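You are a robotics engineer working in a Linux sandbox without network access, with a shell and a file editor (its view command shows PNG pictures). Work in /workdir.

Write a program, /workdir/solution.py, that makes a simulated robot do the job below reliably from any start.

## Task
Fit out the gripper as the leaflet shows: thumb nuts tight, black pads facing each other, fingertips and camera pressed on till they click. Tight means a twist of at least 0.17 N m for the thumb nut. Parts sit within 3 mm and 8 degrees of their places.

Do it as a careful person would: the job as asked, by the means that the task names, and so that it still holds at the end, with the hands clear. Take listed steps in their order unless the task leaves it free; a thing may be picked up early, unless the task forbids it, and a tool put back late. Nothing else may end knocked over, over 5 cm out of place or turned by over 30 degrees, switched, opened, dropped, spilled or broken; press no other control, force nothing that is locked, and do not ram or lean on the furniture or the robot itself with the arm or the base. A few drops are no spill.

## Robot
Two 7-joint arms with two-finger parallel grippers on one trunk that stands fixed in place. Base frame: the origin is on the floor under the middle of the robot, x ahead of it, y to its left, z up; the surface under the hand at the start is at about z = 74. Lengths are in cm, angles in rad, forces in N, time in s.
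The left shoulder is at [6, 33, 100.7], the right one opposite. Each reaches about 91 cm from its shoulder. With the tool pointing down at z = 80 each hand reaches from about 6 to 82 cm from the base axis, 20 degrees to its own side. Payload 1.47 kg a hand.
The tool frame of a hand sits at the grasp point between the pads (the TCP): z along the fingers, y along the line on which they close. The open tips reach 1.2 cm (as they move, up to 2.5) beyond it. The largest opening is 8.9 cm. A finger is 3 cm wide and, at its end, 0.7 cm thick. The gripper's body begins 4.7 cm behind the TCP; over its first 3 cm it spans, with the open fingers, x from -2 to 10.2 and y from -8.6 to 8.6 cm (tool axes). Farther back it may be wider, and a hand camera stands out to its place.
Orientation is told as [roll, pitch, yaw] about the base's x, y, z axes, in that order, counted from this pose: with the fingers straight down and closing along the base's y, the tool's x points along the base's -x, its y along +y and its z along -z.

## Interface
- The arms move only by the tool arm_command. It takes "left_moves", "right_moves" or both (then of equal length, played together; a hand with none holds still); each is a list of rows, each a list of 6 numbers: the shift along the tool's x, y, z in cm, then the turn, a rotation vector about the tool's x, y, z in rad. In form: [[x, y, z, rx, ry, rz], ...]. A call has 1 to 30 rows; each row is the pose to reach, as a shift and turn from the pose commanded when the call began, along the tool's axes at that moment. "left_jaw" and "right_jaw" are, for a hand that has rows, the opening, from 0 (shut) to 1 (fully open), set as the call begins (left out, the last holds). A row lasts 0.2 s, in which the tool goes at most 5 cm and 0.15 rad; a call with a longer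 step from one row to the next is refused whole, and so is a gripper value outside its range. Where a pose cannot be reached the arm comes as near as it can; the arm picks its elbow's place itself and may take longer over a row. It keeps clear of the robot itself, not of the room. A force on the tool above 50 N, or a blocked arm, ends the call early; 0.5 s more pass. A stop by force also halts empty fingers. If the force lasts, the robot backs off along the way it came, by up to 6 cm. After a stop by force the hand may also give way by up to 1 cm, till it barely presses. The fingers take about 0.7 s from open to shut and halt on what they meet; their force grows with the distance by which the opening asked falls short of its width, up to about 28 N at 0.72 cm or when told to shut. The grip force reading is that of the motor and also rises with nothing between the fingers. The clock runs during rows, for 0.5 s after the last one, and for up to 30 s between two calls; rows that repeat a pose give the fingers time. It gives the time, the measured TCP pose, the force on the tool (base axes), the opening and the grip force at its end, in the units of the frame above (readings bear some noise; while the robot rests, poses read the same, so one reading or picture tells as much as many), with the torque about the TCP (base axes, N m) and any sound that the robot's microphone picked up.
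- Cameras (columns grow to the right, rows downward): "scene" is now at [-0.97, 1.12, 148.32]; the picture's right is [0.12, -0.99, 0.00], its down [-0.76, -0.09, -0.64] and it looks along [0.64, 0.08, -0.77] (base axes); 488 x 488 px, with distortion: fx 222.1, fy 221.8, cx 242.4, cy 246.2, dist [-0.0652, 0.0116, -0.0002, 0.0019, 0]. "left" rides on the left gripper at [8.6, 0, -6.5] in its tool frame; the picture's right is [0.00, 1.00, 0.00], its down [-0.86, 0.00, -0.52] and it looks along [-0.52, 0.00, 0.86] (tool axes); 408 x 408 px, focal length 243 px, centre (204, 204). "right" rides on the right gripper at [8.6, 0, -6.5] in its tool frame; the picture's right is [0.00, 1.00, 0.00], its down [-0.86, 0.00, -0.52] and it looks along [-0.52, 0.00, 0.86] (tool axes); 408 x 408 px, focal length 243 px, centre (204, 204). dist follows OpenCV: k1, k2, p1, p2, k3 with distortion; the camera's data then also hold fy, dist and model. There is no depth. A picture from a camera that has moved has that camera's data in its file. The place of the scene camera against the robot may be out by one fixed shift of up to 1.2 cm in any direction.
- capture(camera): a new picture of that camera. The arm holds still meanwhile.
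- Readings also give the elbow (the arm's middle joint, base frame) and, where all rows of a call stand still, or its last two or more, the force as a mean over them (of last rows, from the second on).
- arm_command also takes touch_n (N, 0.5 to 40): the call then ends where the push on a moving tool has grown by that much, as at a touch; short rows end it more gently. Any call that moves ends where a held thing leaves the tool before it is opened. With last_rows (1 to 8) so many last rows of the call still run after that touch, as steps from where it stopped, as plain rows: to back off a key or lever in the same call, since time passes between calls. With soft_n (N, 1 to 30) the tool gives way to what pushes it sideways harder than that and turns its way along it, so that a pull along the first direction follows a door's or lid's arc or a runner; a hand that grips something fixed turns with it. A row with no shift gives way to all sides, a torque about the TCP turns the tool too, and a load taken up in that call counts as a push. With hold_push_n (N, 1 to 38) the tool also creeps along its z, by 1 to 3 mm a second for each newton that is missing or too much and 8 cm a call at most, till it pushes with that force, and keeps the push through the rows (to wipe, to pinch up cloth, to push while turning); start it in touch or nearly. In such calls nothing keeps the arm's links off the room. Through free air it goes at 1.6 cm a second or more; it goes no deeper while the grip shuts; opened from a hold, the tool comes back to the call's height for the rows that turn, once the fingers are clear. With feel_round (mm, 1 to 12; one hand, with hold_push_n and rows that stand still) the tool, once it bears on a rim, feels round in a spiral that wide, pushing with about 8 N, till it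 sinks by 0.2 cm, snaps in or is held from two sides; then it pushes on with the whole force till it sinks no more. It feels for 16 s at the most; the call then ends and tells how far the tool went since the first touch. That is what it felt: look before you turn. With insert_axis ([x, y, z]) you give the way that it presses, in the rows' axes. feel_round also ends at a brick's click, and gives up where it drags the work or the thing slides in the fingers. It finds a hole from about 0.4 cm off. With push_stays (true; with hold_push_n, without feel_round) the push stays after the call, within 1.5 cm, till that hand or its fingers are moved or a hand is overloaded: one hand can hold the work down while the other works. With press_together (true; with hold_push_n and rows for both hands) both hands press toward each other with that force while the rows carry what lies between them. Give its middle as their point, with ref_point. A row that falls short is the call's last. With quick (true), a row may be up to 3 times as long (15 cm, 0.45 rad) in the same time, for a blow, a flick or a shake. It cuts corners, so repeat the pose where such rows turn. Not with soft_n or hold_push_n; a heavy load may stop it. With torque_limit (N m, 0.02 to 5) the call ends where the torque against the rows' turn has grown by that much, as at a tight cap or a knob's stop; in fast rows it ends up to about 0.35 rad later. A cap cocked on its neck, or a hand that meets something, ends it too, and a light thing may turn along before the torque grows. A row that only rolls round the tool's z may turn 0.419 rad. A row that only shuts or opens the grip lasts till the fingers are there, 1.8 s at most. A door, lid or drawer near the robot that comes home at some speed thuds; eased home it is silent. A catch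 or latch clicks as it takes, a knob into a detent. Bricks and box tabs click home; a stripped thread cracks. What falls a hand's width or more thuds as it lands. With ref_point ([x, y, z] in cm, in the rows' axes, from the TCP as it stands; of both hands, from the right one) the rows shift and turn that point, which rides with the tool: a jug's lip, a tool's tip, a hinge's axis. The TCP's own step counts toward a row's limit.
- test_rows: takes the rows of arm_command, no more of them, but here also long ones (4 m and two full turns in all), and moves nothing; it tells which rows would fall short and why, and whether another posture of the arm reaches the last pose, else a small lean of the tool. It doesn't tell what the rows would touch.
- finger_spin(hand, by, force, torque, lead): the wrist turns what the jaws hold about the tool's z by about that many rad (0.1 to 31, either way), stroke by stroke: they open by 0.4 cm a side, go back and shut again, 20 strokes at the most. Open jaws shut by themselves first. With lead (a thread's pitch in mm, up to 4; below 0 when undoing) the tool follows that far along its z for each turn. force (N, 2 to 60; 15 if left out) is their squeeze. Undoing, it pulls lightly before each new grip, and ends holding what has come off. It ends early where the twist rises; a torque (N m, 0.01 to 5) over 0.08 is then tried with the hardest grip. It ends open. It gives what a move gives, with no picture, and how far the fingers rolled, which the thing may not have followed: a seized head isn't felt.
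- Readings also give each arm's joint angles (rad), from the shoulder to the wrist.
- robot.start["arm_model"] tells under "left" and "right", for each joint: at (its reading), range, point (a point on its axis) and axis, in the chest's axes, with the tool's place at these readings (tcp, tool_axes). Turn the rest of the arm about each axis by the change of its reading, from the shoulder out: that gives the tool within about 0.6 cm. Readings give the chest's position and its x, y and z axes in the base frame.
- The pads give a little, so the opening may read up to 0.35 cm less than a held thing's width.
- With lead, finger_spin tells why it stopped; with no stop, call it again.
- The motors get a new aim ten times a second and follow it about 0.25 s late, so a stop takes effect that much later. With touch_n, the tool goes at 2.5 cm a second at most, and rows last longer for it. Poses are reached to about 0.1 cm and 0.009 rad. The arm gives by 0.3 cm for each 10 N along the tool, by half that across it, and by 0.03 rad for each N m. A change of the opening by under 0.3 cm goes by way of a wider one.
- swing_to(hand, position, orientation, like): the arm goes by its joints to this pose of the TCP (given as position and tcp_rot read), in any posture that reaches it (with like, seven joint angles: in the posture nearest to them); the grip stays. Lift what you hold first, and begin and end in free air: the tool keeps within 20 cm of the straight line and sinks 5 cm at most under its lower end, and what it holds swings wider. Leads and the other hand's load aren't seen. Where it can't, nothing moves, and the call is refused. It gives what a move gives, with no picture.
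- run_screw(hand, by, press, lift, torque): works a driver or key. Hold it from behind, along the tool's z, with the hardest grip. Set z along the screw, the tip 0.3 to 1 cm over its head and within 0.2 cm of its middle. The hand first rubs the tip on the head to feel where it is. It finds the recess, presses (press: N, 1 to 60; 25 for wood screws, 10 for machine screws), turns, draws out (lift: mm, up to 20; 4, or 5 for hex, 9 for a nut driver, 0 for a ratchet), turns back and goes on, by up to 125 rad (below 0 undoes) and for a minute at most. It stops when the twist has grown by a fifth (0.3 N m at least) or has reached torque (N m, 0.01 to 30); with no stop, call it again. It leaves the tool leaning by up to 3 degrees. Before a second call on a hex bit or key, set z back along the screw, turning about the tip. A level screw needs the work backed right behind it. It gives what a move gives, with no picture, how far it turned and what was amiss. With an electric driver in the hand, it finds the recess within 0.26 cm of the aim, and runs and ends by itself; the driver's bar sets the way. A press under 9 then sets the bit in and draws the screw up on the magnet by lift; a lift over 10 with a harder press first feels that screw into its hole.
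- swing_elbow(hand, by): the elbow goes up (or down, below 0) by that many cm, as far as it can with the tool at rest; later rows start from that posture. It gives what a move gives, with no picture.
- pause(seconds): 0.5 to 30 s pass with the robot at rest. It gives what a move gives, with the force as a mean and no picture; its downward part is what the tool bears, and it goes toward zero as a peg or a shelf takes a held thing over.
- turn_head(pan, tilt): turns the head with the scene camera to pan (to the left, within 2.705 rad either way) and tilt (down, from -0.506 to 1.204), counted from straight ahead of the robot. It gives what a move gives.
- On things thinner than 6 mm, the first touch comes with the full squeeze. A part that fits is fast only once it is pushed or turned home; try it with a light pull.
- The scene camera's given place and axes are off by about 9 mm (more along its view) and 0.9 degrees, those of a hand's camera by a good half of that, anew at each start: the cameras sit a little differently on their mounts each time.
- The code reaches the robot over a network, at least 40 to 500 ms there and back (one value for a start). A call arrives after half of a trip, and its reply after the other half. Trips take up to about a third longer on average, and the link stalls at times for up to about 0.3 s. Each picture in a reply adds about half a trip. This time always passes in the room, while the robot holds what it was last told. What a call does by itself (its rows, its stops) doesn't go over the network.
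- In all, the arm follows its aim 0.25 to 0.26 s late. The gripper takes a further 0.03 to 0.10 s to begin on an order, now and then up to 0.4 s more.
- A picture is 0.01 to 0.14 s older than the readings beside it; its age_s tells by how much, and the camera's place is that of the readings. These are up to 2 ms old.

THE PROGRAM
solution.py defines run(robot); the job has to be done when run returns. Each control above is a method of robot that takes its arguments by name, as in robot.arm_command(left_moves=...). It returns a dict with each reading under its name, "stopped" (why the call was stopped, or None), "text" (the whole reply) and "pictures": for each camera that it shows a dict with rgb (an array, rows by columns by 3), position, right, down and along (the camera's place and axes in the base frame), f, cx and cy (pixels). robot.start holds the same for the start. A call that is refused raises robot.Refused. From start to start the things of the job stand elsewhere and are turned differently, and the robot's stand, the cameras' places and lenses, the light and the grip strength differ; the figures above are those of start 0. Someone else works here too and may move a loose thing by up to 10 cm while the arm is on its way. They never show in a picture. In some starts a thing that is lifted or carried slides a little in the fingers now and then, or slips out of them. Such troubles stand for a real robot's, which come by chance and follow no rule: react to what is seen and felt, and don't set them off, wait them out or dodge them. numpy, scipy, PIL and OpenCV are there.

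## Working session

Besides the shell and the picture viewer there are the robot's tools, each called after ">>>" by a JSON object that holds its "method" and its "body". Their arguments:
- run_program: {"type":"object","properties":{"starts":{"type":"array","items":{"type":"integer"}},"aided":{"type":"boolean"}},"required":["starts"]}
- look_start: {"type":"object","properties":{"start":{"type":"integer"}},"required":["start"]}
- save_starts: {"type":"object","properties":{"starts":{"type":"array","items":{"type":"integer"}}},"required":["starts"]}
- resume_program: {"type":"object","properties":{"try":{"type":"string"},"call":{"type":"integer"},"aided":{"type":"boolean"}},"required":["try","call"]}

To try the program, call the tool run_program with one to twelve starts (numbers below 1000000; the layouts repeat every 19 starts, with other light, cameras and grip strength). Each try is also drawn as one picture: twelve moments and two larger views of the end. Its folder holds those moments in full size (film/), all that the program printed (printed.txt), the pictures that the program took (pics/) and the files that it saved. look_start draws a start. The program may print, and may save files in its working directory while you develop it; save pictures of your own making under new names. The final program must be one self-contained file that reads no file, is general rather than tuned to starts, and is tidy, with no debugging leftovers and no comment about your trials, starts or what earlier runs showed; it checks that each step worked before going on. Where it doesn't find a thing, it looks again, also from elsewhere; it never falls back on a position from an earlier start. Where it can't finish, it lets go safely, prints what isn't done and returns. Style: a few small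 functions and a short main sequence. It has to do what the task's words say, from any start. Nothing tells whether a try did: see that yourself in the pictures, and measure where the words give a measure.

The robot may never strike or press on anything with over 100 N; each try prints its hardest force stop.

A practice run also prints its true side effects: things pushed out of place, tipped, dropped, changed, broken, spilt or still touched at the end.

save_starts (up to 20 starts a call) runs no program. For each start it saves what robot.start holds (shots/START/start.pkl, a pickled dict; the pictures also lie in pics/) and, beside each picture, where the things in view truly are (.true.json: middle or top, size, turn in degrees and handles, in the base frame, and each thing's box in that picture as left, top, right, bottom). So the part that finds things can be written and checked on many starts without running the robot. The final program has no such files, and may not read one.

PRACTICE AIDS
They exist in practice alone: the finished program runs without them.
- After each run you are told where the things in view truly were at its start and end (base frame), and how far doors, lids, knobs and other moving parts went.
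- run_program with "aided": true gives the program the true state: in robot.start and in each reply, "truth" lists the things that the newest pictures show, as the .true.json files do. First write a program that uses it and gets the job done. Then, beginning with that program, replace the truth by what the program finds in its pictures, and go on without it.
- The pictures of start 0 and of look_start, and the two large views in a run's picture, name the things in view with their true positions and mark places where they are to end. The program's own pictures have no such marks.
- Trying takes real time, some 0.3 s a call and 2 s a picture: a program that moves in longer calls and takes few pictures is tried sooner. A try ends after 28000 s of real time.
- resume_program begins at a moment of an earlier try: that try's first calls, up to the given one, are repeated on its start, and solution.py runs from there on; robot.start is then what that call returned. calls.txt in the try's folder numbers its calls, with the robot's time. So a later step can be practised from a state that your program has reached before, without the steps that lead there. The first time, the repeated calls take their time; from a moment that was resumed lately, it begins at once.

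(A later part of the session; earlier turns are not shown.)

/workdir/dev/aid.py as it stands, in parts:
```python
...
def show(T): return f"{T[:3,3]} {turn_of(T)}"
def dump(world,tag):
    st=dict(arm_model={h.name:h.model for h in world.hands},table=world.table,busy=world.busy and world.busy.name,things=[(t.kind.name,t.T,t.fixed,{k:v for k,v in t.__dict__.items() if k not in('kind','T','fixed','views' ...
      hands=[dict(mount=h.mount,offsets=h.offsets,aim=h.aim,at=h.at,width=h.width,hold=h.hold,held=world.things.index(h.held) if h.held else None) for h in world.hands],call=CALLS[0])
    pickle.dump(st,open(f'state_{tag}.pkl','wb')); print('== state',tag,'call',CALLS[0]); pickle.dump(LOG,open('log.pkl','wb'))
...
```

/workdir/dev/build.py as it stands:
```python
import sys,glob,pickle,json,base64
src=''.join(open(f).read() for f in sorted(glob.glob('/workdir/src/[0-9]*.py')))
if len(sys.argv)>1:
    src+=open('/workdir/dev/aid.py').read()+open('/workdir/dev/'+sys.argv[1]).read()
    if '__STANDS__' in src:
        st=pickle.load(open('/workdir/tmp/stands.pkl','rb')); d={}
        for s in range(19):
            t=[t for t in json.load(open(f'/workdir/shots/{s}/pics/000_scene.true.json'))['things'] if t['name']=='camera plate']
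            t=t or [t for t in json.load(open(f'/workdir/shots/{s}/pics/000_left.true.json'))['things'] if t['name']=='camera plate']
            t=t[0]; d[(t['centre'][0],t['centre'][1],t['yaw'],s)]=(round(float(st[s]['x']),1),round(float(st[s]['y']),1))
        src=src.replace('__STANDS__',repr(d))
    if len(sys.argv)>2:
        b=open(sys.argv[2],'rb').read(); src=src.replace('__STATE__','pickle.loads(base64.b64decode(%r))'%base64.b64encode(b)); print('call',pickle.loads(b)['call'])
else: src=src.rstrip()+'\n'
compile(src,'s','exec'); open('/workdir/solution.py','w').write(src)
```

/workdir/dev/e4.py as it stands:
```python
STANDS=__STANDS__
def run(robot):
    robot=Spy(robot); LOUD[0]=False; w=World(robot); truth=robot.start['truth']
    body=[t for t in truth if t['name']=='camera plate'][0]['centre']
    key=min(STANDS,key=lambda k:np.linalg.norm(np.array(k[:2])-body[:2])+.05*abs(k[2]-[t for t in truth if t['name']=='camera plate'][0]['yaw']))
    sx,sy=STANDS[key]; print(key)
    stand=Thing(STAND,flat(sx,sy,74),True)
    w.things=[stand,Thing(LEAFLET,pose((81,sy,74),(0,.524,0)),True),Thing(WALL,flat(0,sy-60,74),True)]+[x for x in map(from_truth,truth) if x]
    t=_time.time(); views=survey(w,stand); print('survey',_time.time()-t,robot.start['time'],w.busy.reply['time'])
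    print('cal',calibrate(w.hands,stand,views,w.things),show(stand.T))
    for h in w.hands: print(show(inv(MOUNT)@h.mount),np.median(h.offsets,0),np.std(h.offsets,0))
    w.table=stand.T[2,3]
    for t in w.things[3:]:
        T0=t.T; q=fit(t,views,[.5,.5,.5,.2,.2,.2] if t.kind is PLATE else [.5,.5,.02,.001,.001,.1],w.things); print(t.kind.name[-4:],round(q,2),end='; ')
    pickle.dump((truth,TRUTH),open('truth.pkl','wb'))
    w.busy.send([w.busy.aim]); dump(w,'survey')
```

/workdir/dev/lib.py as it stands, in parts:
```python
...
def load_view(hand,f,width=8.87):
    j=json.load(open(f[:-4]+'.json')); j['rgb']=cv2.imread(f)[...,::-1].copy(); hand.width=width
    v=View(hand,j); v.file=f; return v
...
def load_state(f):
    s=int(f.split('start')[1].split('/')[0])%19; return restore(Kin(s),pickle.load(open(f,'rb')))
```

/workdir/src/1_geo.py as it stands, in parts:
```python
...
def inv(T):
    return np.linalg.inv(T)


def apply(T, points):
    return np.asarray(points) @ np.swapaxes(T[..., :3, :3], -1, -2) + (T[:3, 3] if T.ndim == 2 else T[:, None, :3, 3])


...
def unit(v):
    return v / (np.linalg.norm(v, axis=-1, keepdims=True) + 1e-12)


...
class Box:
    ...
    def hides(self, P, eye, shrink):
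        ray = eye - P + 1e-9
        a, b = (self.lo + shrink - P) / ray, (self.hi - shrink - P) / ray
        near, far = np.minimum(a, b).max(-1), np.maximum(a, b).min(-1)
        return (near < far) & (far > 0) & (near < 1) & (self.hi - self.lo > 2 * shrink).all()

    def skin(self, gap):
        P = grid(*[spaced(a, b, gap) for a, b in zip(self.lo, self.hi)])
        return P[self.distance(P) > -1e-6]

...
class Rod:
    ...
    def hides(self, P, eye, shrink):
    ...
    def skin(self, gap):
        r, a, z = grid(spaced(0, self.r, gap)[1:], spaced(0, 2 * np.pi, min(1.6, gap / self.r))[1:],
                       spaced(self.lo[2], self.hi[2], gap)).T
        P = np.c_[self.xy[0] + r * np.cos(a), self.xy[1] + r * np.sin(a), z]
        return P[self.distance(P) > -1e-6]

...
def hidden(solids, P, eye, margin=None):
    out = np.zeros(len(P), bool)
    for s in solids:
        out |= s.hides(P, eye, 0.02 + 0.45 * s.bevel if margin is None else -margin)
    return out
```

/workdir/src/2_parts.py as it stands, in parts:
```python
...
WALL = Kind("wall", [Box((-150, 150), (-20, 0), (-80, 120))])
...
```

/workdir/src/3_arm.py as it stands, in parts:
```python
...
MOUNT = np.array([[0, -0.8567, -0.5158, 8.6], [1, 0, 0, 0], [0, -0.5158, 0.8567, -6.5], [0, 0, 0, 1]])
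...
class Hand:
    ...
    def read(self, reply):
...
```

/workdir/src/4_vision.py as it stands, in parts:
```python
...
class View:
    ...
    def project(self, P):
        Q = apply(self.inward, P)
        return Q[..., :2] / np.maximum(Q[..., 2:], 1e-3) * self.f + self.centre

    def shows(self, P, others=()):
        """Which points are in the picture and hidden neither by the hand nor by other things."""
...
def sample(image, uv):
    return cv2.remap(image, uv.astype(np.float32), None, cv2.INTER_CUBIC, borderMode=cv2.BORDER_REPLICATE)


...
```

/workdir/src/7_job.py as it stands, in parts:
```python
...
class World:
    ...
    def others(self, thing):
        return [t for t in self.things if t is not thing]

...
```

>>> {"method": "run_program", "body": {"starts": [20,21,22,23,24,25,26,27,28,29], "aided": true}}

```text
start 20: the program ran to its end; ended at 104 s after 60 calls; force stops 0; side effects: none; picture: runs/021_start20/film.png
truly, at the start (base frame, cm): camera plate middle [55.1, 22.1, 75.6], turned -98.0 degrees; gripper body middle [75.1, 35.4, 78.1], turned -91.0 degrees; gripper finger middle [66.7, -6.0, 77.6], turned -165.0 degrees; gripper finger middle [76.4, 22.3, 77.6], turned -91.0 degrees; thumb nut middle [71.3, -17.2, 74.7], turned -11.0 degrees; fingertip middle [56.5, -18.6, 75.4], turned 162.0 degrees; thumb nut middle [56.3, 0.2, 74.7], turned -100.0 degrees; fingertip middle [57.0, -8.6, 75.4], turned -10.0 degrees; wrist camera middle [50.4, -14.8, 75.4], turned 176.0 degrees; plate rest middle [54.0, 30.4, 74.7], turned -117.0 degrees
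truly, at the end (base frame, cm): camera plate middle [55.1, 22.1, 75.6], turned -98.0 degrees; gripper body middle [75.1, 35.4, 78.1], turned -91.0 degrees; gripper finger middle [66.7, -6.0, 77.6], turned -165.0 degrees; gripper finger middle [76.4, 22.3, 77.6], turned -91.0 degrees; thumb nut middle [71.3, -17.2, 74.7], turned -11.0 degrees; fingertip middle [56.5, -18.6, 75.4], turned 162.0 degrees; thumb nut middle [56.3, 0.2, 74.7], turned -100.0 degrees; fingertip middle [57.0, -8.6, 75.4], turned -10.0 degrees; wrist camera middle [50.4, -14.8, 75.4], turned 176.0 degrees; plate rest middle [54.0, 30.4, 74.7], turned -117.0 degrees
(55.1, 22.1, -98.0, 1)
survey 126.72847151756287 0.0 100.9
cal 0.8631827731092437 [66.83  11.502 74.041] [-0. -0.  0.]
[-0.226  0.129  0.234] [ 0.002 -0.006 -0.001] [-0.106 -0.03   0.01 ] [0.02  0.012 0.013]
[ 0.004 -0.137  0.562] [-0.001  0.003  0.004] [ 0.02   0.075 -0.038] [0.026 0.017 0.021]
late 0.85; body 0.81; nger 0.82; nger 0.88;  nut 0.9; rtip 0.87;  nut 0.81; rtip 0.79; mera 0.86; rest 0.87; == state survey call 60

start 21: the program ran to its end; ended at 101 s after 66 calls; force stops 0; side effects: none; picture: runs/021_start21/film.png
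truly, at the start (base frame, cm): camera plate middle [72.0, -6.5, 75.5], turned 176.0 degrees; gripper body middle [75.1, 34.7, 78.1], turned 96.0 degrees; gripper finger middle [57.4, 3.2, 77.6], turned 178.0 degrees; gripper finger middle [60.9, -20.0, 77.6], turned 108.0 degrees; thumb nut middle [57.3, 12.5, 74.7], turned -123.0 degrees; fingertip middle [51.4, -2.9, 75.4], turned -170.0 degrees; thumb nut middle [76.2, -15.7, 74.7], turned 12.0 degrees; fingertip middle [76.4, -29.5, 75.4], turned -118.0 degrees; wrist camera middle [44.6, -7.0, 75.4], turned -96.0 degrees; plate rest middle [63.8, 23.5, 74.7], turned -90.0 degrees
truly, at the end (base frame, cm): camera plate middle [72.0, -6.5, 75.5], turned 176.0 degrees; gripper body middle [75.1, 34.7, 78.1], turned 96.0 degrees; gripper finger middle [57.4, 3.2, 77.6], turned 178.0 degrees; gripper finger middle [60.9, -20.0, 77.6], turned 108.0 degrees; thumb nut middle [57.3, 12.5, 74.7], turned -123.0 degrees; fingertip middle [51.4, -2.9, 75.4], turned -170.0 degrees; thumb nut middle [76.2, -15.7, 74.7], turned 12.0 degrees; wrist camera middle [44.6, -7.0, 75.4], turned -96.0 degrees; plate rest middle [63.8, 23.5, 74.7], turned -90.0 degrees
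(72.0, -6.5, 176.0, 2)
survey 123.28757548332214 0.0 98.4
cal 0.8658241462758807 [71.822  6.498 74.049] [-0.  0.  0.]
[-0.196 -0.324 -0.883] [0.006 0.002 0.005] [0.082 0.111 0.021] [0.009 0.013 0.01 ]
[ 0.092 -0.174  0.562] [-0.003 -0.002  0.009] [ 0.076 -0.046 -0.037] [0.021 0.026 0.024]
late 0.78; body 0.87; nger 0.79; nger 0.87;  nut 0.81; rtip 0.76;  nut 0.88; rtip 0.78; mera 0.89; rest 0.81; == state survey call 66

start 22: the program ran to its end; ended at 92 s after 65 calls; force stops 0; side effects: none; picture: runs/021_start22/film.png
truly, at the start (base frame, cm): camera plate middle [48.8, 0.0, 74.8], turned 40.0 degrees; gripper body middle [72.2, 28.2, 78.1], turned 46.0 degrees; gripper finger middle [51.4, -28.1, 77.6], turned -34.0 degrees; gripper finger middle [62.9, -21.7, 77.6], turned -169.0 degrees; thumb nut middle [57.7, -7.9, 74.7], turned -8.0 degrees; fingertip middle [64.4, -14.0, 75.4], turned -25.0 degrees; thumb nut middle [78.0, 12.4, 74.7], turned -21.0 degrees; fingertip middle [77.3, 6.5, 75.4], turned 165.0 degrees; wrist camera middle [67.5, -6.0, 75.4], turned 160.0 degrees; plate rest middle [58.8, 23.5, 74.7], turned -90.0 degrees
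truly, at the end (base frame, cm): camera plate middle [48.8, 0.0, 74.8], turned 40.0 degrees; gripper body middle [72.2, 28.2, 78.1], turned 46.0 degrees; gripper finger middle [51.4, -28.1, 77.6], turned -34.0 degrees; gripper finger middle [62.9, -21.7, 77.6], turned -169.0 degrees; thumb nut middle [57.7, -7.9, 74.7], turned -8.0 degrees; fingertip middle [64.4, -14.0, 75.4], turned -25.0 degrees; thumb nut middle [78.0, 12.4, 74.7], turned -21.0 degrees; fingertip middle [77.3, 6.5, 75.4], turned 165.0 degrees; wrist camera middle [67.5, -6.0, 75.4], turned 160.0 degrees; plate rest middle [58.8, 23.5, 74.7], turned -90.0 degrees
(48.8, 0.0, 40.0, 3)
survey 100.63042187690735 0.0 89.6
cal 0.8276704962111953 [66.813  6.515 73.964] [ 0.    -0.001  0.   ]
[ 0.515 -0.104  0.864] [-0.007  0.013 -0.002] [0.002 0.115 0.013] [0.018 0.011 0.015]
[ 0.36  -0.573 -0.491] [-0.004  0.002  0.002] [ 0.104 -0.015 -0.054] [0.015 0.012 0.016]
late 0.7; body 0.76; nger 0.66; nger 0.77;  nut 0.67; rtip 0.61;  nut 0.82; rtip 0.67; mera 0.8; rest 0.72; == state survey call 65

start 23: the program ran to its end; ended at 117 s after 59 calls; force stops 0; side effects: none; picture: runs/021_start23/film.png
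truly, at the start (base frame, cm): camera plate middle [60.5, 28.8, 76.2], turned -170.0 degrees; gripper body middle [50.7, 8.5, 78.1], turned -160.0 degrees; gripper finger middle [73.1, -21.9, 77.6], turned -70.0 degrees; gripper finger middle [75.3, 12.2, 77.6], turned -180.0 degrees; thumb nut middle [73.2, 20.5, 74.7], turned 30.0 degrees; fingertip middle [45.4, -18.4, 75.4], turned 86.0 degrees; thumb nut middle [53.8, -5.2, 74.7], turned -14.0 degrees; fingertip middle [73.4, -6.3, 75.4], turned -132.0 degrees; wrist camera middle [61.5, -4.2, 75.4], turned 17.0 degrees; plate rest middle [61.2, 27.6, 74.7], turned -65.0 degrees
truly, at the end (base frame, cm): camera plate middle [60.5, 28.8, 76.2], turned -170.0 degrees; gripper body middle [50.7, 8.5, 78.1], turned -160.0 degrees; gripper finger middle [73.1, -21.9, 77.6], turned -70.0 degrees; gripper finger middle [75.3, 12.2, 77.6], turned -180.0 degrees; thumb nut middle [73.2, 20.5, 74.7], turned 30.0 degrees; fingertip middle [45.4, -18.4, 75.4], turned 86.0 degrees; thumb nut middle [53.8, -5.2, 74.7], turned -14.0 degrees; fingertip middle [73.4, -6.3, 75.4], turned -132.0 degrees; wrist camera middle [61.5, -4.2, 75.4], turned 17.0 degrees; plate rest middle [61.2, 27.6, 74.7], turned -65.0 degrees
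(60.5, 28.8, -170.0, 4)
survey 132.31125020980835 0.0 113.8
cal 0.8637797533696587 [66.82  11.495 74.048] [-0. -0.  0.]
[-0.327 -0.049  0.064] [ 0.01  -0.005 -0.001] [0.    0.122 0.007] [0.012 0.02  0.016]
[ 0.321  0.35  -0.539] [ 0.003 -0.005 -0.006] [ 0.119 -0.005 -0.056] [0.025 0.015 0.013]
late 0.85; body 0.79; nger 0.75; nger 0.82;  nut 0.9; rtip 0.87;  nut 0.84; rtip 0.74; mera 0.83; rest 0.78; == state survey call 59

start 24: the program ran to its end; ended at 111 s after 59 calls; force stops 0; side effects: none; picture: runs/021_start24/film.png
truly, at the start (base frame, cm): camera plate middle [46.7, 20.2, 74.8], turned 77.0 degrees; gripper body middle [70.9, 32.9, 78.1], turned 58.0 degrees; gripper finger middle [65.9, -2.8, 77.6], turned -135.0 degrees; gripper finger middle [58.6, -15.2, 77.6], turned 40.0 degrees; thumb nut middle [72.4, 21.6, 74.7], turned -113.0 degrees; fingertip middle [58.2, -4.3, 75.4], turned 52.0 degrees; thumb nut middle [46.5, -27.9, 74.7], turned -90.0 degrees; fingertip middle [49.0, -1.8, 75.4], turned -17.0 degrees; wrist camera middle [74.1, 5.8, 75.4], turned -114.0 degrees; plate rest middle [58.8, 28.5, 74.7], turned -90.0 degrees
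truly, at the end (base frame, cm): camera plate middle [46.7, 20.2, 74.8], turned 77.0 degrees; gripper body middle [70.9, 32.9, 78.1], turned 58.0 degrees; gripper finger middle [65.9, -2.8, 77.6], turned -135.0 degrees; gripper finger middle [58.6, -15.2, 77.6], turned 40.0 degrees; thumb nut middle [72.4, 21.6, 74.7], turned -113.0 degrees; fingertip middle [58.2, -4.3, 75.4], turned 52.0 degrees; thumb nut middle [46.5, -27.9, 74.7], turned -90.0 degrees; fingertip middle [49.0, -1.8, 75.4], turned -17.0 degrees; wrist camera middle [74.1, 5.8, 75.4], turned -114.0 degrees; plate rest middle [58.8, 28.5, 74.7], turned -90.0 degrees
(46.7, 20.2, 77.0, 5)
survey 109.27469301223755 0.0 108.0
cal 0.8661318626222111 [66.802 11.524 74.045] [-0.001 -0.     0.001]
[ 0.186 -0.199 -0.656] [ 0.008 -0.001  0.002] [0.116 0.131 0.009] [0.046 0.027 0.013]
[ 0.216 -0.027  0.582] [-0.014  0.011 -0.   ] [ 0.102 -0.086 -0.068] [0.023 0.013 0.019]
late 0.86; body 0.83; nger 0.82; nger 0.81;  nut 0.92; rtip 0.78;  nut 0.92; rtip 0.73; mera 0.9; rest 0.83; == state survey call 59

start 25: the program ran to its end; ended at 88 s after 67 calls; force stops 0; side effects: none; picture: runs/021_start25/film.png
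truly, at the start (base frame, cm): camera plate middle [47.0, 24.1, 75.7], turned 15.0 degrees; gripper body middle [72.7, 23.1, 78.1], turned -113.0 degrees; gripper finger middle [49.4, 3.9, 77.6], turned -83.0 degrees; gripper finger middle [53.9, -11.3, 77.6], turned 23.0 degrees; thumb nut middle [76.2, -2.5, 74.7], turned -179.0 degrees; fingertip middle [74.4, -29.0, 75.4], turned -39.0 degrees; thumb nut middle [66.6, -15.8, 74.7], turned -67.0 degrees; fingertip middle [65.5, -8.1, 75.4], turned -170.0 degrees; wrist camera middle [39.4, -1.7, 75.4], turned 47.0 degrees; plate rest middle [49.3, 15.5, 74.7], turned -106.0 degrees
truly, at the end (base frame, cm): camera plate middle [47.0, 24.1, 75.7], turned 15.0 degrees; gripper body middle [72.7, 23.1, 78.1], turned -113.0 degrees; gripper finger middle [49.4, 3.9, 77.6], turned -83.0 degrees; gripper finger middle [53.9, -11.3, 77.6], turned 23.0 degrees; thumb nut middle [76.2, -2.5, 74.7], turned -179.0 degrees; fingertip middle [74.4, -29.0, 75.4], turned -39.0 degrees; thumb nut middle [66.6, -15.8, 74.7], turned -67.0 degrees; fingertip middle [65.5, -8.1, 75.4], turned -170.0 degrees; wrist camera middle [39.4, -1.7, 75.4], turned 47.0 degrees; plate rest middle [49.3, 15.5, 74.7], turned -106.0 degrees
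(47.0, 24.1, 15.0, 6)
survey 114.00775790214539 0.0 86.0
cal 0.8402307499372962 [66.845  6.505 74.049] [-0.001 -0.001  0.001]
[ 0.008 -0.338  0.448] [-0.006  0.012 -0.005] [-0.091  0.102  0.012] [0.014 0.023 0.013]
[-0.044  0.226  0.377] [ 0.009  0.006 -0.003] [ 0.087  0.057 -0.06 ] [0.027 0.03  0.012]
late 0.47; body 0.78; nger 0.75; nger 0.84;  nut 0.8; rtip 0.65;  nut 0.8; rtip 0.72; mera 0.81; rest 0.78; == state survey call 67

start 26: the program ran to its end; ended at 118 s after 59 calls; force stops 0; side effects: none; picture: runs/021_start26/film.png
truly, at the start (base frame, cm): camera plate middle [50.3, 20.2, 75.9], turned 178.0 degrees; gripper body middle [69.4, 25.4, 78.1], turned -87.0 degrees; gripper finger middle [59.6, -7.1, 77.6], turned 109.0 degrees; gripper finger middle [65.9, -1.5, 77.6], turned -116.0 degrees; thumb nut middle [42.6, -9.7, 74.7], turned -99.0 degrees; fingertip middle [75.3, 14.9, 75.4], turned -7.0 degrees; thumb nut middle [69.0, -31.8, 74.7], turned -3.0 degrees; fingertip middle [46.6, 9.5, 75.4], turned -177.0 degrees; wrist camera middle [70.1, -16.5, 75.4], turned 73.0 degrees; plate rest middle [50.2, 26.7, 74.7], turned -56.0 degrees
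truly, at the end (base frame, cm): camera plate middle [50.3, 20.2, 75.9], turned 178.0 degrees; gripper body middle [69.4, 25.4, 78.1], turned -87.0 degrees; gripper finger middle [59.6, -7.1, 77.6], turned 109.0 degrees; gripper finger middle [65.9, -1.5, 77.6], turned -116.0 degrees; thumb nut middle [42.6, -9.7, 74.7], turned -99.0 degrees; fingertip middle [75.3, 14.9, 75.4], turned -7.0 degrees; thumb nut middle [69.0, -31.8, 74.7], turned -3.0 degrees; fingertip middle [46.6, 9.5, 75.4], turned -177.0 degrees; wrist camera middle [70.1, -16.5, 75.4], turned 73.0 degrees; plate rest middle [50.2, 26.7, 74.7], turned -56.0 degrees
(50.3, 20.2, 178.0, 7)
survey 114.26187205314636 0.0 115.0
cal 0.8462998102466793 [66.791 11.531 74.049] [-0.    -0.     0.001]
[-0.016 -0.661 -0.624] [ 0.003  0.001 -0.   ] [ 0.12  -0.127  0.007] [0.013 0.023 0.012]
[-0.109  0.153  0.621] [-0.012  0.006 -0.008] [-0.085 -0.04  -0.059] [0.034 0.017 0.024]
late 0.77; body 0.81; nger 0.8; nger 0.82;  nut 0.67; rtip 0.7;  nut 0.71; rtip 0.7; mera 0.76; rest 0.85; == state survey call 59

start 27: the program ran to its end; ended at 114 s after 80 calls; force stops 0; side effects: none; picture: runs/021_start27/film.png
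truly, at the start (base frame, cm): camera plate middle [54.0, 22.6, 75.8], turned -115.0 degrees; gripper body middle [76.6, 22.0, 78.1], turned 71.0 degrees; gripper finger middle [64.7, -16.8, 77.6], turned -49.0 degrees; gripper finger middle [68.3, -34.3, 77.6], turned -118.0 degrees; thumb nut middle [65.5, -8.7, 74.7], turned 41.0 degrees; fingertip middle [61.3, -42.0, 75.4], turned 106.0 degrees; thumb nut middle [57.4, 13.1, 74.7], turned -115.0 degrees; fingertip middle [57.8, -15.2, 75.4], turned -52.0 degrees; wrist camera middle [59.7, -4.4, 75.4], turned 51.0 degrees; plate rest middle [60.7, 21.7, 74.7], turned -78.0 degrees
truly, at the end (base frame, cm): camera plate middle [54.0, 22.6, 75.8], turned -115.0 degrees; gripper body middle [76.6, 22.0, 78.1], turned 71.0 degrees; gripper finger middle [64.7, -16.8, 77.6], turned -49.0 degrees; gripper finger middle [68.3, -34.3, 77.6], turned -118.0 degrees; thumb nut middle [65.5, -8.7, 74.7], turned 41.0 degrees; fingertip middle [61.3, -42.0, 75.4], turned 106.0 degrees; thumb nut middle [57.4, 13.1, 74.7], turned -115.0 degrees; fingertip middle [57.8, -15.2, 75.4], turned -52.0 degrees; wrist camera middle [59.7, -4.4, 75.4], turned 51.0 degrees; plate rest middle [60.7, 21.7, 74.7], turned -78.0 degrees
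(54.0, 22.6, -115.0, 8)
survey 108.00983333587646 0.0 111.2
cal 0.8372343287597525 [71.799  1.511 74.052] [-0.001  0.     0.   ]
[ 0.055  0.125 -0.025] [-0.002  0.001  0.   ] [-0.117  0.071 -0.001] [0.021 0.012 0.012]
[0.181 0.058 0.214] [-0.008 -0.001  0.005] [ 0.064  0.085 -0.047] [0.025 0.013 0.017]
late 0.82; body 0.79; nger 0.7; nger 0.76;  nut 0.79; rtip 0.67;  nut 0.82; rtip 0.65; mera 0.86; rest 0.73; == state survey call 80

start 28: the program ran to its end; ended at 105 s after 73 calls; force stops 0; side effects: none; picture: runs/021_start28/film.png
truly, at the start (base frame, cm): camera plate middle [63.9, 22.2, 76.2], turned 148.0 degrees; gripper body middle [74.5, 18.3, 78.1], turned 96.0 degrees; gripper finger middle [60.0, -27.3, 77.6], turned -82.0 degrees; gripper finger middle [69.0, -10.7, 77.6], turned -34.0 degrees; thumb nut middle [54.9, 7.6, 74.7], turned 94.0 degrees; fingertip middle [51.0, -9.4, 75.4], turned -110.0 degrees; thumb nut middle [77.3, -17.9, 74.7], turned -28.0 degrees; fingertip middle [73.9, 4.4, 75.4], turned 122.0 degrees; wrist camera middle [46.1, -2.3, 75.4], turned 90.0 degrees; plate rest middle [62.0, 23.0, 74.7], turned -91.0 degrees
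truly, at the end (base frame, cm): camera plate middle [63.9, 22.2, 76.2], turned 148.0 degrees; gripper body middle [74.5, 18.3, 78.1], turned 96.0 degrees; gripper finger middle [60.0, -27.3, 77.6], turned -82.0 degrees; gripper finger middle [69.0, -10.7, 77.6], turned -34.0 degrees; thumb nut middle [54.9, 7.6, 74.7], turned 94.0 degrees; fingertip middle [51.0, -9.4, 75.4], turned -110.0 degrees; thumb nut middle [77.3, -17.9, 74.7], turned -28.0 degrees; fingertip middle [73.9, 4.4, 75.4], turned 122.0 degrees; wrist camera middle [46.1, -2.3, 75.4], turned 90.0 degrees; plate rest middle [62.0, 23.0, 74.7], turned -91.0 degrees
(63.9, 22.2, 148.0, 9)
survey 101.88026475906372 0.0 102.3
cal 0.8442100098135427 [66.806  1.479 73.919] [-0. -0.  0.]
[-0.006  0.14   1.386] [ 0.004  0.003 -0.002] [-0.011  0.171  0.01 ] [0.013 0.014 0.022]
[-0.389 -0.342  0.075] [-0.    -0.003 -0.002] [ 0.142  0.003 -0.076] [0.023 0.009 0.011]
late 0.74; body 0.81; nger 0.75; nger 0.77;  nut 0.87; rtip 0.63;  nut 0.79; rtip 0.69; mera 0.75; rest 0.81; == state survey call 73

start 29: the program ran to its end; ended at 103 s after 77 calls; force stops 0; side effects: none; picture: runs/021_start29/film.png
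truly, at the start (base frame, cm): camera plate middle [49.9, 18.8, 76.0], turned -70.0 degrees; gripper body middle [69.1, 23.1, 78.1], turned -93.0 degrees; gripper finger middle [56.4, -24.0, 77.6], turned -102.0 degrees; gripper finger middle [64.8, -18.6, 77.6], turned 60.0 degrees; thumb nut middle [52.8, 0.2, 74.7], turned -7.0 degrees; fingertip middle [49.6, -15.1, 75.4], turned -163.0 degrees; thumb nut middle [59.5, -42.2, 74.7], turned -71.0 degrees; fingertip middle [71.9, -21.7, 75.4], turned -132.0 degrees; wrist camera middle [57.8, -14.8, 75.4], turned 166.0 degrees; plate rest middle [55.4, 18.3, 74.7], turned -91.0 degrees
truly, at the end (base frame, cm): camera plate middle [49.9, 18.8, 76.0], turned -70.0 degrees; gripper body middle [69.1, 23.1, 78.1], turned -93.0 degrees; gripper finger middle [56.4, -24.0, 77.6], turned -102.0 degrees; gripper finger middle [64.8, -18.6, 77.6], turned 60.0 degrees; thumb nut middle [52.8, 0.2, 74.7], turned -7.0 degrees; fingertip middle [49.6, -15.1, 75.4], turned -163.0 degrees; thumb nut middle [59.5, -42.2, 74.7], turned -71.0 degrees; fingertip middle [71.9, -21.7, 75.4], turned -132.0 degrees; wrist camera middle [57.8, -14.8, 75.4], turned 166.0 degrees; plate rest middle [55.4, 18.3, 74.7], turned -91.0 degrees
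(49.9, 18.8, -70.0, 10)
survey 108.81207799911499 0.0 101.5
cal 0.807812876778394 [66.843  1.498 74.031] [-0.002 -0.     0.   ]
[-0.426 -0.176 -0.083] [-0.01   0.004 -0.007] [-0.068  0.154  0.01 ] [0.023 0.024 0.013]
[0.328 0.155 0.767] [-0.004 -0.011  0.003] [ 0.136  0.068 -0.08 ] [0.024 0.025 0.014]
late 0.61; body 0.76; nger 0.74; nger 0.81;  nut 0.73; rtip 0.64;  nut 0.78; rtip 0.68; mera 0.77; rest 0.76; == state survey call 77
```

```bash
cd /workdir; python3 - <<'EOF'
s=open('/workdir/dev/e4.py').read()
s=s.replace("    for h in w.hands: print(show(inv(MOUNT)@h.mount),np.median(h.offsets,0),np.std(h.offsets,0))\n","").replace("print(t.kind.name[-4:],round(q,2),end='; ')","pass").replace("print(key)","pass")
open('/workdir/dev/e4.py','w').write(s)
EOF
python3 dev/build.py e4.py
```

```text
(no output)
```

>>> {"method": "run_program", "body": {"starts": [30,31,32,33,34,35,36,37,38], "aided": true}}

```text
start 30: the program ran to its end; ended at 128 s after 65 calls; force stops 0; side effects: none; picture: runs/022_start30/film.png
truly, at the start (base frame, cm): camera plate middle [55.0, 21.6, 75.9], turned 60.0 degrees; gripper body middle [70.3, 27.5, 78.1], turned -75.0 degrees; gripper finger middle [65.6, -22.8, 77.6], turned 22.0 degrees; gripper finger middle [39.9, -6.5, 77.6], turned -108.0 degrees; thumb nut middle [50.0, -10.4, 74.7], turned 122.0 degrees; fingertip middle [74.2, -24.2, 75.4], turned 116.0 degrees; thumb nut middle [50.3, -1.8, 74.7], turned 73.0 degrees; fingertip middle [73.8, 14.5, 75.4], turned -47.0 degrees; wrist camera middle [54.2, 10.9, 75.4], turned -80.0 degrees; plate rest middle [58.8, 28.5, 74.7], turned -90.0 degrees
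truly, at the end (base frame, cm): camera plate middle [55.0, 21.6, 75.9], turned 60.0 degrees; gripper body middle [70.3, 27.5, 78.1], turned -75.0 degrees; gripper finger middle [65.6, -22.8, 77.6], turned 22.0 degrees; gripper finger middle [39.9, -6.5, 77.6], turned -108.0 degrees; thumb nut middle [50.0, -10.4, 74.7], turned 122.0 degrees; fingertip middle [74.2, -24.2, 75.4], turned 116.0 degrees; thumb nut middle [50.3, -1.8, 74.7], turned 73.0 degrees; fingertip middle [73.8, 14.5, 75.4], turned -47.0 degrees; wrist camera middle [54.2, 10.9, 75.4], turned -80.0 degrees; plate rest middle [58.8, 28.5, 74.7], turned -90.0 degrees
survey 188.384295463562 0.0 124.3
cal 0.8250853242320819 [66.805 11.498 73.987] [-0.001  0.    -0.   ]
== state survey call 65

start 31: the program ran to its end; ended at 103 s after 65 calls; force stops 0; side effects: none; picture: runs/022_start31/film.png
truly, at the start (base frame, cm): camera plate middle [64.0, 23.7, 76.2], turned -89.0 degrees; gripper body middle [74.9, 34.9, 78.1], turned -90.0 degrees; gripper finger middle [72.4, -6.8, 77.6], turned 139.0 degrees; gripper finger middle [66.0, -15.8, 77.6], turned 75.0 degrees; thumb nut middle [86.1, -26.6, 74.7], turned -50.0 degrees; fingertip middle [47.0, 10.3, 75.4], turned -143.0 degrees; thumb nut middle [61.3, -33.0, 74.7], turned -5.0 degrees; fingertip middle [53.8, 9.1, 75.4], turned -72.0 degrees; wrist camera middle [58.4, -13.1, 75.4], turned -96.0 degrees
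truly, at the end (base frame, cm): camera plate middle [64.0, 23.7, 76.2], turned -89.0 degrees; gripper body middle [74.9, 34.9, 78.1], turned -90.0 degrees; gripper finger middle [72.4, -6.8, 77.6], turned 139.0 degrees; gripper finger middle [66.0, -15.8, 77.6], turned 75.0 degrees; thumb nut middle [86.1, -26.6, 74.7], turned -50.0 degrees; fingertip middle [47.0, 10.3, 75.4], turned -143.0 degrees; thumb nut middle [61.3, -33.0, 74.7], turned -5.0 degrees; fingertip middle [53.8, 9.1, 75.4], turned -72.0 degrees; wrist camera middle [58.4, -13.1, 75.4], turned -96.0 degrees; plate rest middle [60.7, 27.5, 74.7], turned -105.0 degrees
survey 170.5820436477661 0.0 99.9
cal 0.8631785802014247 [66.844  6.506 74.032] [-0.    -0.001 -0.   ]
== state survey call 65

start 32: the program ran to its end; ended at 106 s after 63 calls; force stops 0; side effects: none; picture: runs/022_start32/film.png
truly, at the start (base frame, cm): camera plate middle [48.7, 24.2, 74.8], turned 164.0 degrees; gripper body middle [62.4, 41.8, 78.1], turned -155.0 degrees; gripper finger middle [59.7, -2.3, 77.6], turned -163.0 degrees; gripper finger middle [45.9, -4.5, 77.6], turned 87.0 degrees; thumb nut middle [43.4, 12.3, 74.7], turned 180.0 degrees; fingertip middle [74.5, -22.6, 75.4], turned 37.0 degrees; thumb nut middle [58.7, -17.5, 74.7], turned 97.0 degrees; fingertip middle [54.7, 2.9, 75.4], turned 99.0 degrees; wrist camera middle [68.8, -11.7, 75.4], turned -37.0 degrees
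truly, at the end (base frame, cm): camera plate middle [48.7, 24.2, 74.8], turned 164.0 degrees; gripper body middle [62.4, 41.8, 78.1], turned -155.0 degrees; gripper finger middle [59.7, -2.3, 77.6], turned -163.0 degrees; gripper finger middle [45.9, -4.5, 77.6], turned 87.0 degrees; thumb nut middle [43.4, 12.3, 74.7], turned 180.0 degrees; fingertip middle [74.5, -22.6, 75.4], turned 37.0 degrees; thumb nut middle [58.7, -17.5, 74.7], turned 97.0 degrees; fingertip middle [54.7, 2.9, 75.4], turned 99.0 degrees; wrist camera middle [68.8, -11.7, 75.4], turned -37.0 degrees; plate rest middle [60.7, 27.8, 74.7], turned -130.0 degrees
survey 142.4613139629364 0.0 103.3
cal 0.8140816837885242 [66.79  11.494 73.998] [-0.001 -0.     0.001]
== state survey call 63

start 33: the program ran to its end; ended at 97 s after 67 calls; force stops 0; side effects: none; picture: runs/022_start33/film.png
truly, at the start (base frame, cm): camera plate middle [68.0, 26.7, 76.1], turned -104.0 degrees; gripper body middle [80.7, 24.7, 78.1], turned -100.0 degrees; gripper finger middle [70.3, -22.0, 77.6], turned 152.0 degrees; gripper finger middle [69.2, -11.2, 77.6], turned -102.0 degrees; thumb nut middle [50.7, 13.4, 74.7], turned 80.0 degrees; fingertip middle [61.1, -5.6, 75.4], turned 121.0 degrees; thumb nut middle [53.1, 5.6, 74.7], turned -113.0 degrees; fingertip middle [78.8, -3.6, 75.4], turned 23.0 degrees; wrist camera middle [45.7, -20.1, 75.4], turned 12.0 degrees; plate rest middle [64.5, 29.7, 74.7], turned -119.0 degrees
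truly, at the end (base frame, cm): camera plate middle [68.0, 26.7, 76.1], turned -104.0 degrees; gripper body middle [80.7, 24.7, 78.1], turned -100.0 degrees; gripper finger middle [70.3, -22.0, 77.6], turned 152.0 degrees; gripper finger middle [69.2, -11.2, 77.6], turned -102.0 degrees; thumb nut middle [50.7, 13.4, 74.7], turned 80.0 degrees; fingertip middle [61.1, -5.6, 75.4], turned 121.0 degrees; thumb nut middle [53.1, 5.6, 74.7], turned -113.0 degrees; fingertip middle [78.8, -3.6, 75.4], turned 23.0 degrees; wrist camera middle [45.7, -20.1, 75.4], turned 12.0 degrees; plate rest middle [64.5, 29.7, 74.7], turned -119.0 degrees
survey 171.22241139411926 0.0 94.4
cal 0.858480749219563 [71.809  6.503 73.976] [-0.  0. -0.]
== state survey call 67

start 34: the program ran to its end; ended at 118 s after 69 calls; force stops 0; side effects: none; picture: runs/022_start34/film.png
truly, at the start (base frame, cm): camera plate middle [59.9, 32.8, 75.6], turned 177.0 degrees; gripper body middle [73.2, 29.5, 78.1], turned 104.0 degrees; gripper finger middle [56.4, -18.4, 77.6], turned 171.0 degrees; gripper finger middle [57.9, -28.9, 77.6], turned -132.0 degrees; thumb nut middle [68.0, -6.6, 74.7], turned 121.0 degrees; fingertip middle [55.8, 11.8, 75.4], turned -95.0 degrees; thumb nut middle [67.3, -1.6, 74.7], turned 150.0 degrees; fingertip middle [55.8, 17.3, 75.4], turned -99.0 degrees; wrist camera middle [60.8, -8.2, 75.4], turned 77.0 degrees; plate rest middle [60.4, 26.8, 74.7], turned -82.0 degrees
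truly, at the end (base frame, cm): camera plate middle [59.9, 32.8, 75.6], turned 177.0 degrees; gripper body middle [73.2, 29.5, 78.1], turned 104.0 degrees; gripper finger middle [56.4, -18.4, 77.6], turned 171.0 degrees; gripper finger middle [57.9, -28.9, 77.6], turned -132.0 degrees; thumb nut middle [68.0, -6.6, 74.7], turned 121.0 degrees; fingertip middle [55.8, 11.8, 75.4], turned -95.0 degrees; thumb nut middle [67.3, -1.6, 74.7], turned 150.0 degrees; fingertip middle [55.8, 17.3, 75.4], turned -99.0 degrees; wrist camera middle [60.8, -8.2, 75.4], turned 77.0 degrees; plate rest middle [60.4, 26.8, 74.7], turned -82.0 degrees
survey 182.53319025039673 0.0 115.4
cal 0.8591734667017636 [66.804 11.505 74.056] [-0.001  0.    -0.001]
== state survey call 69

start 35: the program ran to its end; ended at 128 s after 76 calls; force stops 0; side effects: none; picture: runs/022_start35/film.png
truly, at the start (base frame, cm): camera plate middle [51.1, 20.2, 74.8], turned -178.0 degrees; gripper body middle [68.9, 30.3, 78.1], turned -160.0 degrees; gripper finger middle [71.6, -13.0, 77.6], turned 95.0 degrees; gripper finger middle [57.3, -29.8, 77.6], turned -76.0 degrees; thumb nut middle [56.0, 6.6, 74.7], turned 111.0 degrees; fingertip middle [46.8, -24.1, 75.4], turned 157.0 degrees; thumb nut middle [64.7, -13.5, 74.7], turned -42.0 degrees; fingertip middle [52.9, -7.4, 75.4], turned 24.0 degrees; wrist camera middle [44.7, -12.2, 75.4], turned -38.0 degrees; plate rest middle [58.8, 18.5, 74.7], turned -90.0 degrees
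truly, at the end (base frame, cm): camera plate middle [51.1, 20.2, 74.8], turned -178.0 degrees; gripper body middle [68.9, 30.3, 78.1], turned -160.0 degrees; gripper finger middle [71.6, -13.0, 77.6], turned 95.0 degrees; gripper finger middle [57.3, -29.8, 77.6], turned -76.0 degrees; thumb nut middle [56.0, 6.6, 74.7], turned 111.0 degrees; fingertip middle [46.8, -24.1, 75.4], turned 157.0 degrees; thumb nut middle [64.7, -13.5, 74.7], turned -42.0 degrees; fingertip middle [52.9, -7.4, 75.4], turned 24.0 degrees; wrist camera middle [44.7, -12.2, 75.4], turned -38.0 degrees; plate rest middle [58.8, 18.5, 74.7], turned -90.0 degrees
survey 196.0692901611328 0.0 124.5
cal 0.8605548854041013 [66.806  1.522 74.01 ] [-0.     0.001  0.   ]
== state survey call 76

start 36: the program ran to its end; ended at 101 s after 61 calls; force stops 0; side effects: none; picture: runs/022_start36/film.png
truly, at the start (base frame, cm): camera plate middle [48.2, 31.6, 75.7], turned 40.0 degrees; gripper body middle [72.0, 33.0, 78.1], turned -90.0 degrees; gripper finger middle [49.8, -5.0, 77.6], turned 20.0 degrees; gripper finger middle [71.8, -1.0, 77.6], turned -109.0 degrees; thumb nut middle [66.4, -12.7, 74.7], turned 156.0 degrees; fingertip middle [62.9, 0.0, 75.4], turned 44.0 degrees; thumb nut middle [48.5, 9.9, 74.7], turned 54.0 degrees; fingertip middle [80.1, -17.8, 75.4], turned 104.0 degrees; wrist camera middle [59.4, -18.8, 75.4], turned 28.0 degrees; plate rest middle [48.0, 24.0, 74.7], turned -66.0 degrees
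truly, at the end (base frame, cm): camera plate middle [48.2, 31.6, 75.7], turned 40.0 degrees; gripper body middle [72.0, 33.0, 78.1], turned -90.0 degrees; gripper finger middle [49.8, -5.0, 77.6], turned 20.0 degrees; gripper finger middle [71.8, -1.0, 77.6], turned -109.0 degrees; thumb nut middle [66.4, -12.7, 74.7], turned 156.0 degrees; fingertip middle [62.9, 0.0, 75.4], turned 44.0 degrees; thumb nut middle [48.5, 9.9, 74.7], turned 54.0 degrees; fingertip middle [80.1, -17.8, 75.4], turned 104.0 degrees; wrist camera middle [59.4, -18.8, 75.4], turned 28.0 degrees; plate rest middle [48.0, 24.0, 74.7], turned -66.0 degrees
survey 165.41502356529236 0.0 97.9
cal 0.8049344641480339 [66.816 11.51  74.047] [-0.001 -0.001  0.   ]
== state survey call 61

start 37: the program ran to its end; ended at 122 s after 74 calls; force stops 0; side effects: none; picture: runs/022_start37/film.png
truly, at the start (base frame, cm): camera plate middle [52.0, 4.4, 75.3], turned -97.0 degrees; gripper body middle [65.2, 32.9, 78.1], turned -4.0 degrees; gripper finger middle [93.5, -22.8, 77.6], turned 20.0 degrees; gripper finger middle [60.1, -23.1, 77.6], turned 127.0 degrees; thumb nut middle [69.3, 13.3, 74.7], turned 101.0 degrees; fingertip middle [44.0, 14.8, 75.4], turned -84.0 degrees; thumb nut middle [66.5, -11.4, 74.7], turned 128.0 degrees; fingertip middle [50.2, -5.8, 75.4], turned 66.0 degrees; wrist camera middle [73.3, -14.7, 75.4], turned -80.0 degrees; plate rest middle [58.8, 18.5, 74.7], turned -90.0 degrees
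truly, at the end (base frame, cm): camera plate middle [52.0, 4.4, 75.3], turned -97.0 degrees; gripper body middle [65.2, 32.9, 78.1], turned -4.0 degrees; gripper finger middle [93.5, -22.8, 77.6], turned 20.0 degrees; gripper finger middle [60.1, -23.1, 77.6], turned 127.0 degrees; thumb nut middle [69.3, 13.3, 74.7], turned 101.0 degrees; fingertip middle [44.0, 14.8, 75.4], turned -84.0 degrees; thumb nut middle [66.5, -11.4, 74.7], turned 128.0 degrees; fingertip middle [50.2, -5.8, 75.4], turned 66.0 degrees; wrist camera middle [73.3, -14.7, 75.4], turned -80.0 degrees; plate rest middle [58.8, 18.5, 74.7], turned -90.0 degrees
survey 177.63791227340698 0.0 119.0
cal 0.9205331966162522 [66.809  1.516 74.037] [-0.  0. -0.]
== state survey call 74

start 38: the program ran to its end; ended at 99 s after 60 calls; force stops 0; side effects: none; picture: runs/022_start38/film.png
truly, at the start (base frame, cm): camera plate middle [44.9, 27.5, 76.0], turned -177.0 degrees; gripper body middle [72.6, 33.5, 78.1], turned 104.0 degrees; gripper finger middle [82.8, -19.5, 77.6], turned 25.0 degrees; gripper finger middle [71.2, -20.8, 77.6], turned -115.0 degrees; thumb nut middle [47.6, 2.2, 74.7], turned 117.0 degrees; fingertip middle [49.3, -4.3, 75.4], turned -63.0 degrees; thumb nut middle [70.0, -28.9, 74.7], turned 51.0 degrees; fingertip middle [55.8, 3.1, 75.4], turned -21.0 degrees; wrist camera middle [56.1, -3.3, 75.4], turned -29.0 degrees; plate rest middle [49.1, 23.3, 74.7], turned -100.0 degrees
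truly, at the end (base frame, cm): camera plate middle [44.9, 27.5, 76.0], turned -177.0 degrees; gripper body middle [72.6, 33.5, 78.1], turned 104.0 degrees; gripper finger middle [82.8, -19.5, 77.6], turned 25.0 degrees; gripper finger middle [71.2, -20.8, 77.6], turned -115.0 degrees; thumb nut middle [47.6, 2.2, 74.7], turned 117.0 degrees; fingertip middle [49.3, -4.3, 75.4], turned -63.0 degrees; thumb nut middle [70.0, -28.9, 74.7], turned 51.0 degrees; fingertip middle [55.8, 3.1, 75.4], turned -21.0 degrees; wrist camera middle [56.1, -3.3, 75.4], turned -29.0 degrees; plate rest middle [49.1, 23.3, 74.7], turned -100.0 degrees
survey 166.94154405593872 0.0 96.9
cal 0.8779989790709546 [66.786 11.52  74.06 ] [ 0.     0.    -0.001]
== state survey call 60
```

```bash
cd /workdir; cat > dev/ds.py <<'EOF'
from lib import *
RUNS=sorted(glob.glob('/workdir/runs/02[12]_start*'),key=lambda r:int(r.split('start')[1])%19)
def dataset(run,calibrated=True):
    w=load_state(run+'/state_survey.pkl'); VL=pickle.load(open(run+'/views.pkl','rb'))
    files=sorted(f for f in glob.glob(run+'/pics/*.png') if '/000_' not in f); H={h.name:h for h in w.hands}
    if not calibrated:
        for h in w.hands: h.mount=MOUNT
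    first=[load_view(H[n],f'{run}/pics/000_{n}.png') for n in H]
    return w,first,[load_view(H[r['hand']],f,r['width']) for r,f in zip(VL,files)]
EOF
cat > tmp/q.py <<'EOF'
import sys; sys.path.insert(0,'/workdir/dev')
from ds import *
from collections import defaultdict
S=defaultdict(list); rng=np.random.default_rng(0); TB=[]
for run in RUNS:
    w,first,views=dataset(run)
    for v in first+views:
        im=np.log(cv2.GaussianBlur(v.rgb,(0,0),.8)+.03); F=np.dstack([im[...,0]-im[...,1],im[...,2]-im[...,1],im.mean(2)])
        P=np.c_[rng.uniform(38,80,1500),rng.uniform(-45,40,1500),np.full(1500,74)]; P=P[v.shows(P,w.things)]
        t=sample(F,v.project(P)[None])[0]; m=np.median(t,0); S['table'].append(t-m); TB.append(m)
        for th in w.things:
            if th.kind is WALL: continue
            for s in th.kind.solids:
                if not s.paint: continue
                Q=s.skin(.4 if th.kind.radius<10 else 1.); e=apply(inv(th.T),v.eye); Q=Q[~hidden(th.kind.solids,Q,e)]
                for d in np.vstack([np.eye(3),-np.eye(3)])*.15:
                    pass
                Q=Q[[hidden([s],q[None]+d,e,0.0)[0] or True for q,d in zip(Q,np.zeros_like(Q))]] if False else Q
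                if not len(Q): continue
                # keep points away from the silhouette
                far=Q+unit(Q-e)*30; Q=Q[s.hides(far,e,min(.2,(s.hi-s.lo).min()*.4))]
                Q=apply(th.T,Q); Q=Q[v.shows(Q,w.others(th))] if len(Q) else Q
                if len(Q): S[s.paint+' '+th.kind.name.split()[-1]].append((sample(F,v.project(Q)[None])[0]-m)[rng.permutation(len(Q))[:60]])
pickle.dump((dict(S),TB),open('tmp/col.pkl','wb'))
print('table abs',np.percentile(TB,[0,5,50,95,100],0))
for k,v in S.items():
    v=np.vstack(v); print(f'{k:16s}',len(v),*[np.percentile(v[:,i],[5,25,50,75,95]).round(2) for i in range(3)])
EOF
python3 tmp/q.py
```

```text
table abs [[-0.14  -0.236 -0.993]
 [-0.123 -0.222 -0.814]
 [-0.079 -0.162 -0.585]
 [-0.027 -0.1   -0.336]
 [-0.005 -0.076 -0.196]]
table            159032 [-0.01 -0.    0.    0.    0.02] [-0.02 -0.01  0.    0.01  0.02] [-0.24 -0.07  0.    0.06  0.15]
slate stand      17751 [0.06 0.07 0.08 0.08 0.09] [0.12 0.15 0.16 0.17 0.18] [-0.78 -0.51 -0.41 -0.33 -0.16]
steel stand      21107 [0.06 0.09 0.1  0.11 0.12] [0.09 0.1  0.12 0.13 0.16] [-0.59 -0.18  0.03  0.14  0.48]
paper leaflet    18092 [-0.    0.1   0.11  0.12  0.23] [-0.01  0.07  0.08  0.09  0.14] [-0.77 -0.1   0.28  0.37  0.45]
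red plate        13443 [0.58 0.75 0.89 0.99 1.07] [0.   0.04 0.06 0.08 0.11] [-0.78 -0.47 -0.35 -0.21 -0.04]
steel plate      1617 [0.09 0.15 0.41 0.72 0.94] [0.01 0.05 0.09 0.12 0.14] [-1.01 -0.8  -0.43 -0.01  0.47]
blue body        13419 [-0.24 -0.18 -0.13 -0.08  0.  ] [0.14 0.27 0.35 0.42 0.48] [-1.03 -0.79 -0.58 -0.4  -0.16]
steel body       7853 [-0.16 -0.05  0.08  0.1   0.11] [0.09 0.12 0.15 0.35 0.46] [-0.9  -0.58 -0.26 -0.06  0.21]
black body       18452 [-0.14  0.05  0.09  0.1   0.11] [0.1  0.13 0.14 0.2  0.45] [-1.48 -1.07 -0.9  -0.76 -0.51]
steel finger     37452 [-0.01  0.02  0.07  0.1   0.11] [-0.    0.03  0.08  0.11  0.13] [-0.45 -0.25 -0.15  0.01  0.31]
brass nut        16782 [0.22 0.3  0.34 0.36 0.38] [-1.   -0.89 -0.81 -0.71 -0.51] [-1.01 -0.76 -0.61 -0.46 -0.03]
orange fingertip 18204 [0.6  0.69 0.74 0.77 0.8 ] [-0.86 -0.75 -0.65 -0.53 -0.36] [-1.22 -0.9  -0.66 -0.35 -0.21]
black fingertip  4182 [0.04 0.09 0.14 0.44 0.64] [-0.41 -0.15  0.02  0.07  0.11] [-1.93 -1.68 -1.49 -1.27 -0.74]
shell camera     11217 [0.04 0.06 0.08 0.09 0.11] [0.05 0.09 0.11 0.14 0.21] [-1.31 -0.73 -0.35 -0.14  0.12]
black camera     8026 [0.04 0.08 0.09 0.1  0.13] [0.09 0.13 0.15 0.18 0.29] [-1.51 -1.21 -1.01 -0.78  0.01]
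wood rest        21530 [0.24 0.28 0.3  0.32 0.39] [-0.33 -0.25 -0.21 -0.18 -0.12] [-1.04 -0.63 -0.15  0.04  0.15]
```

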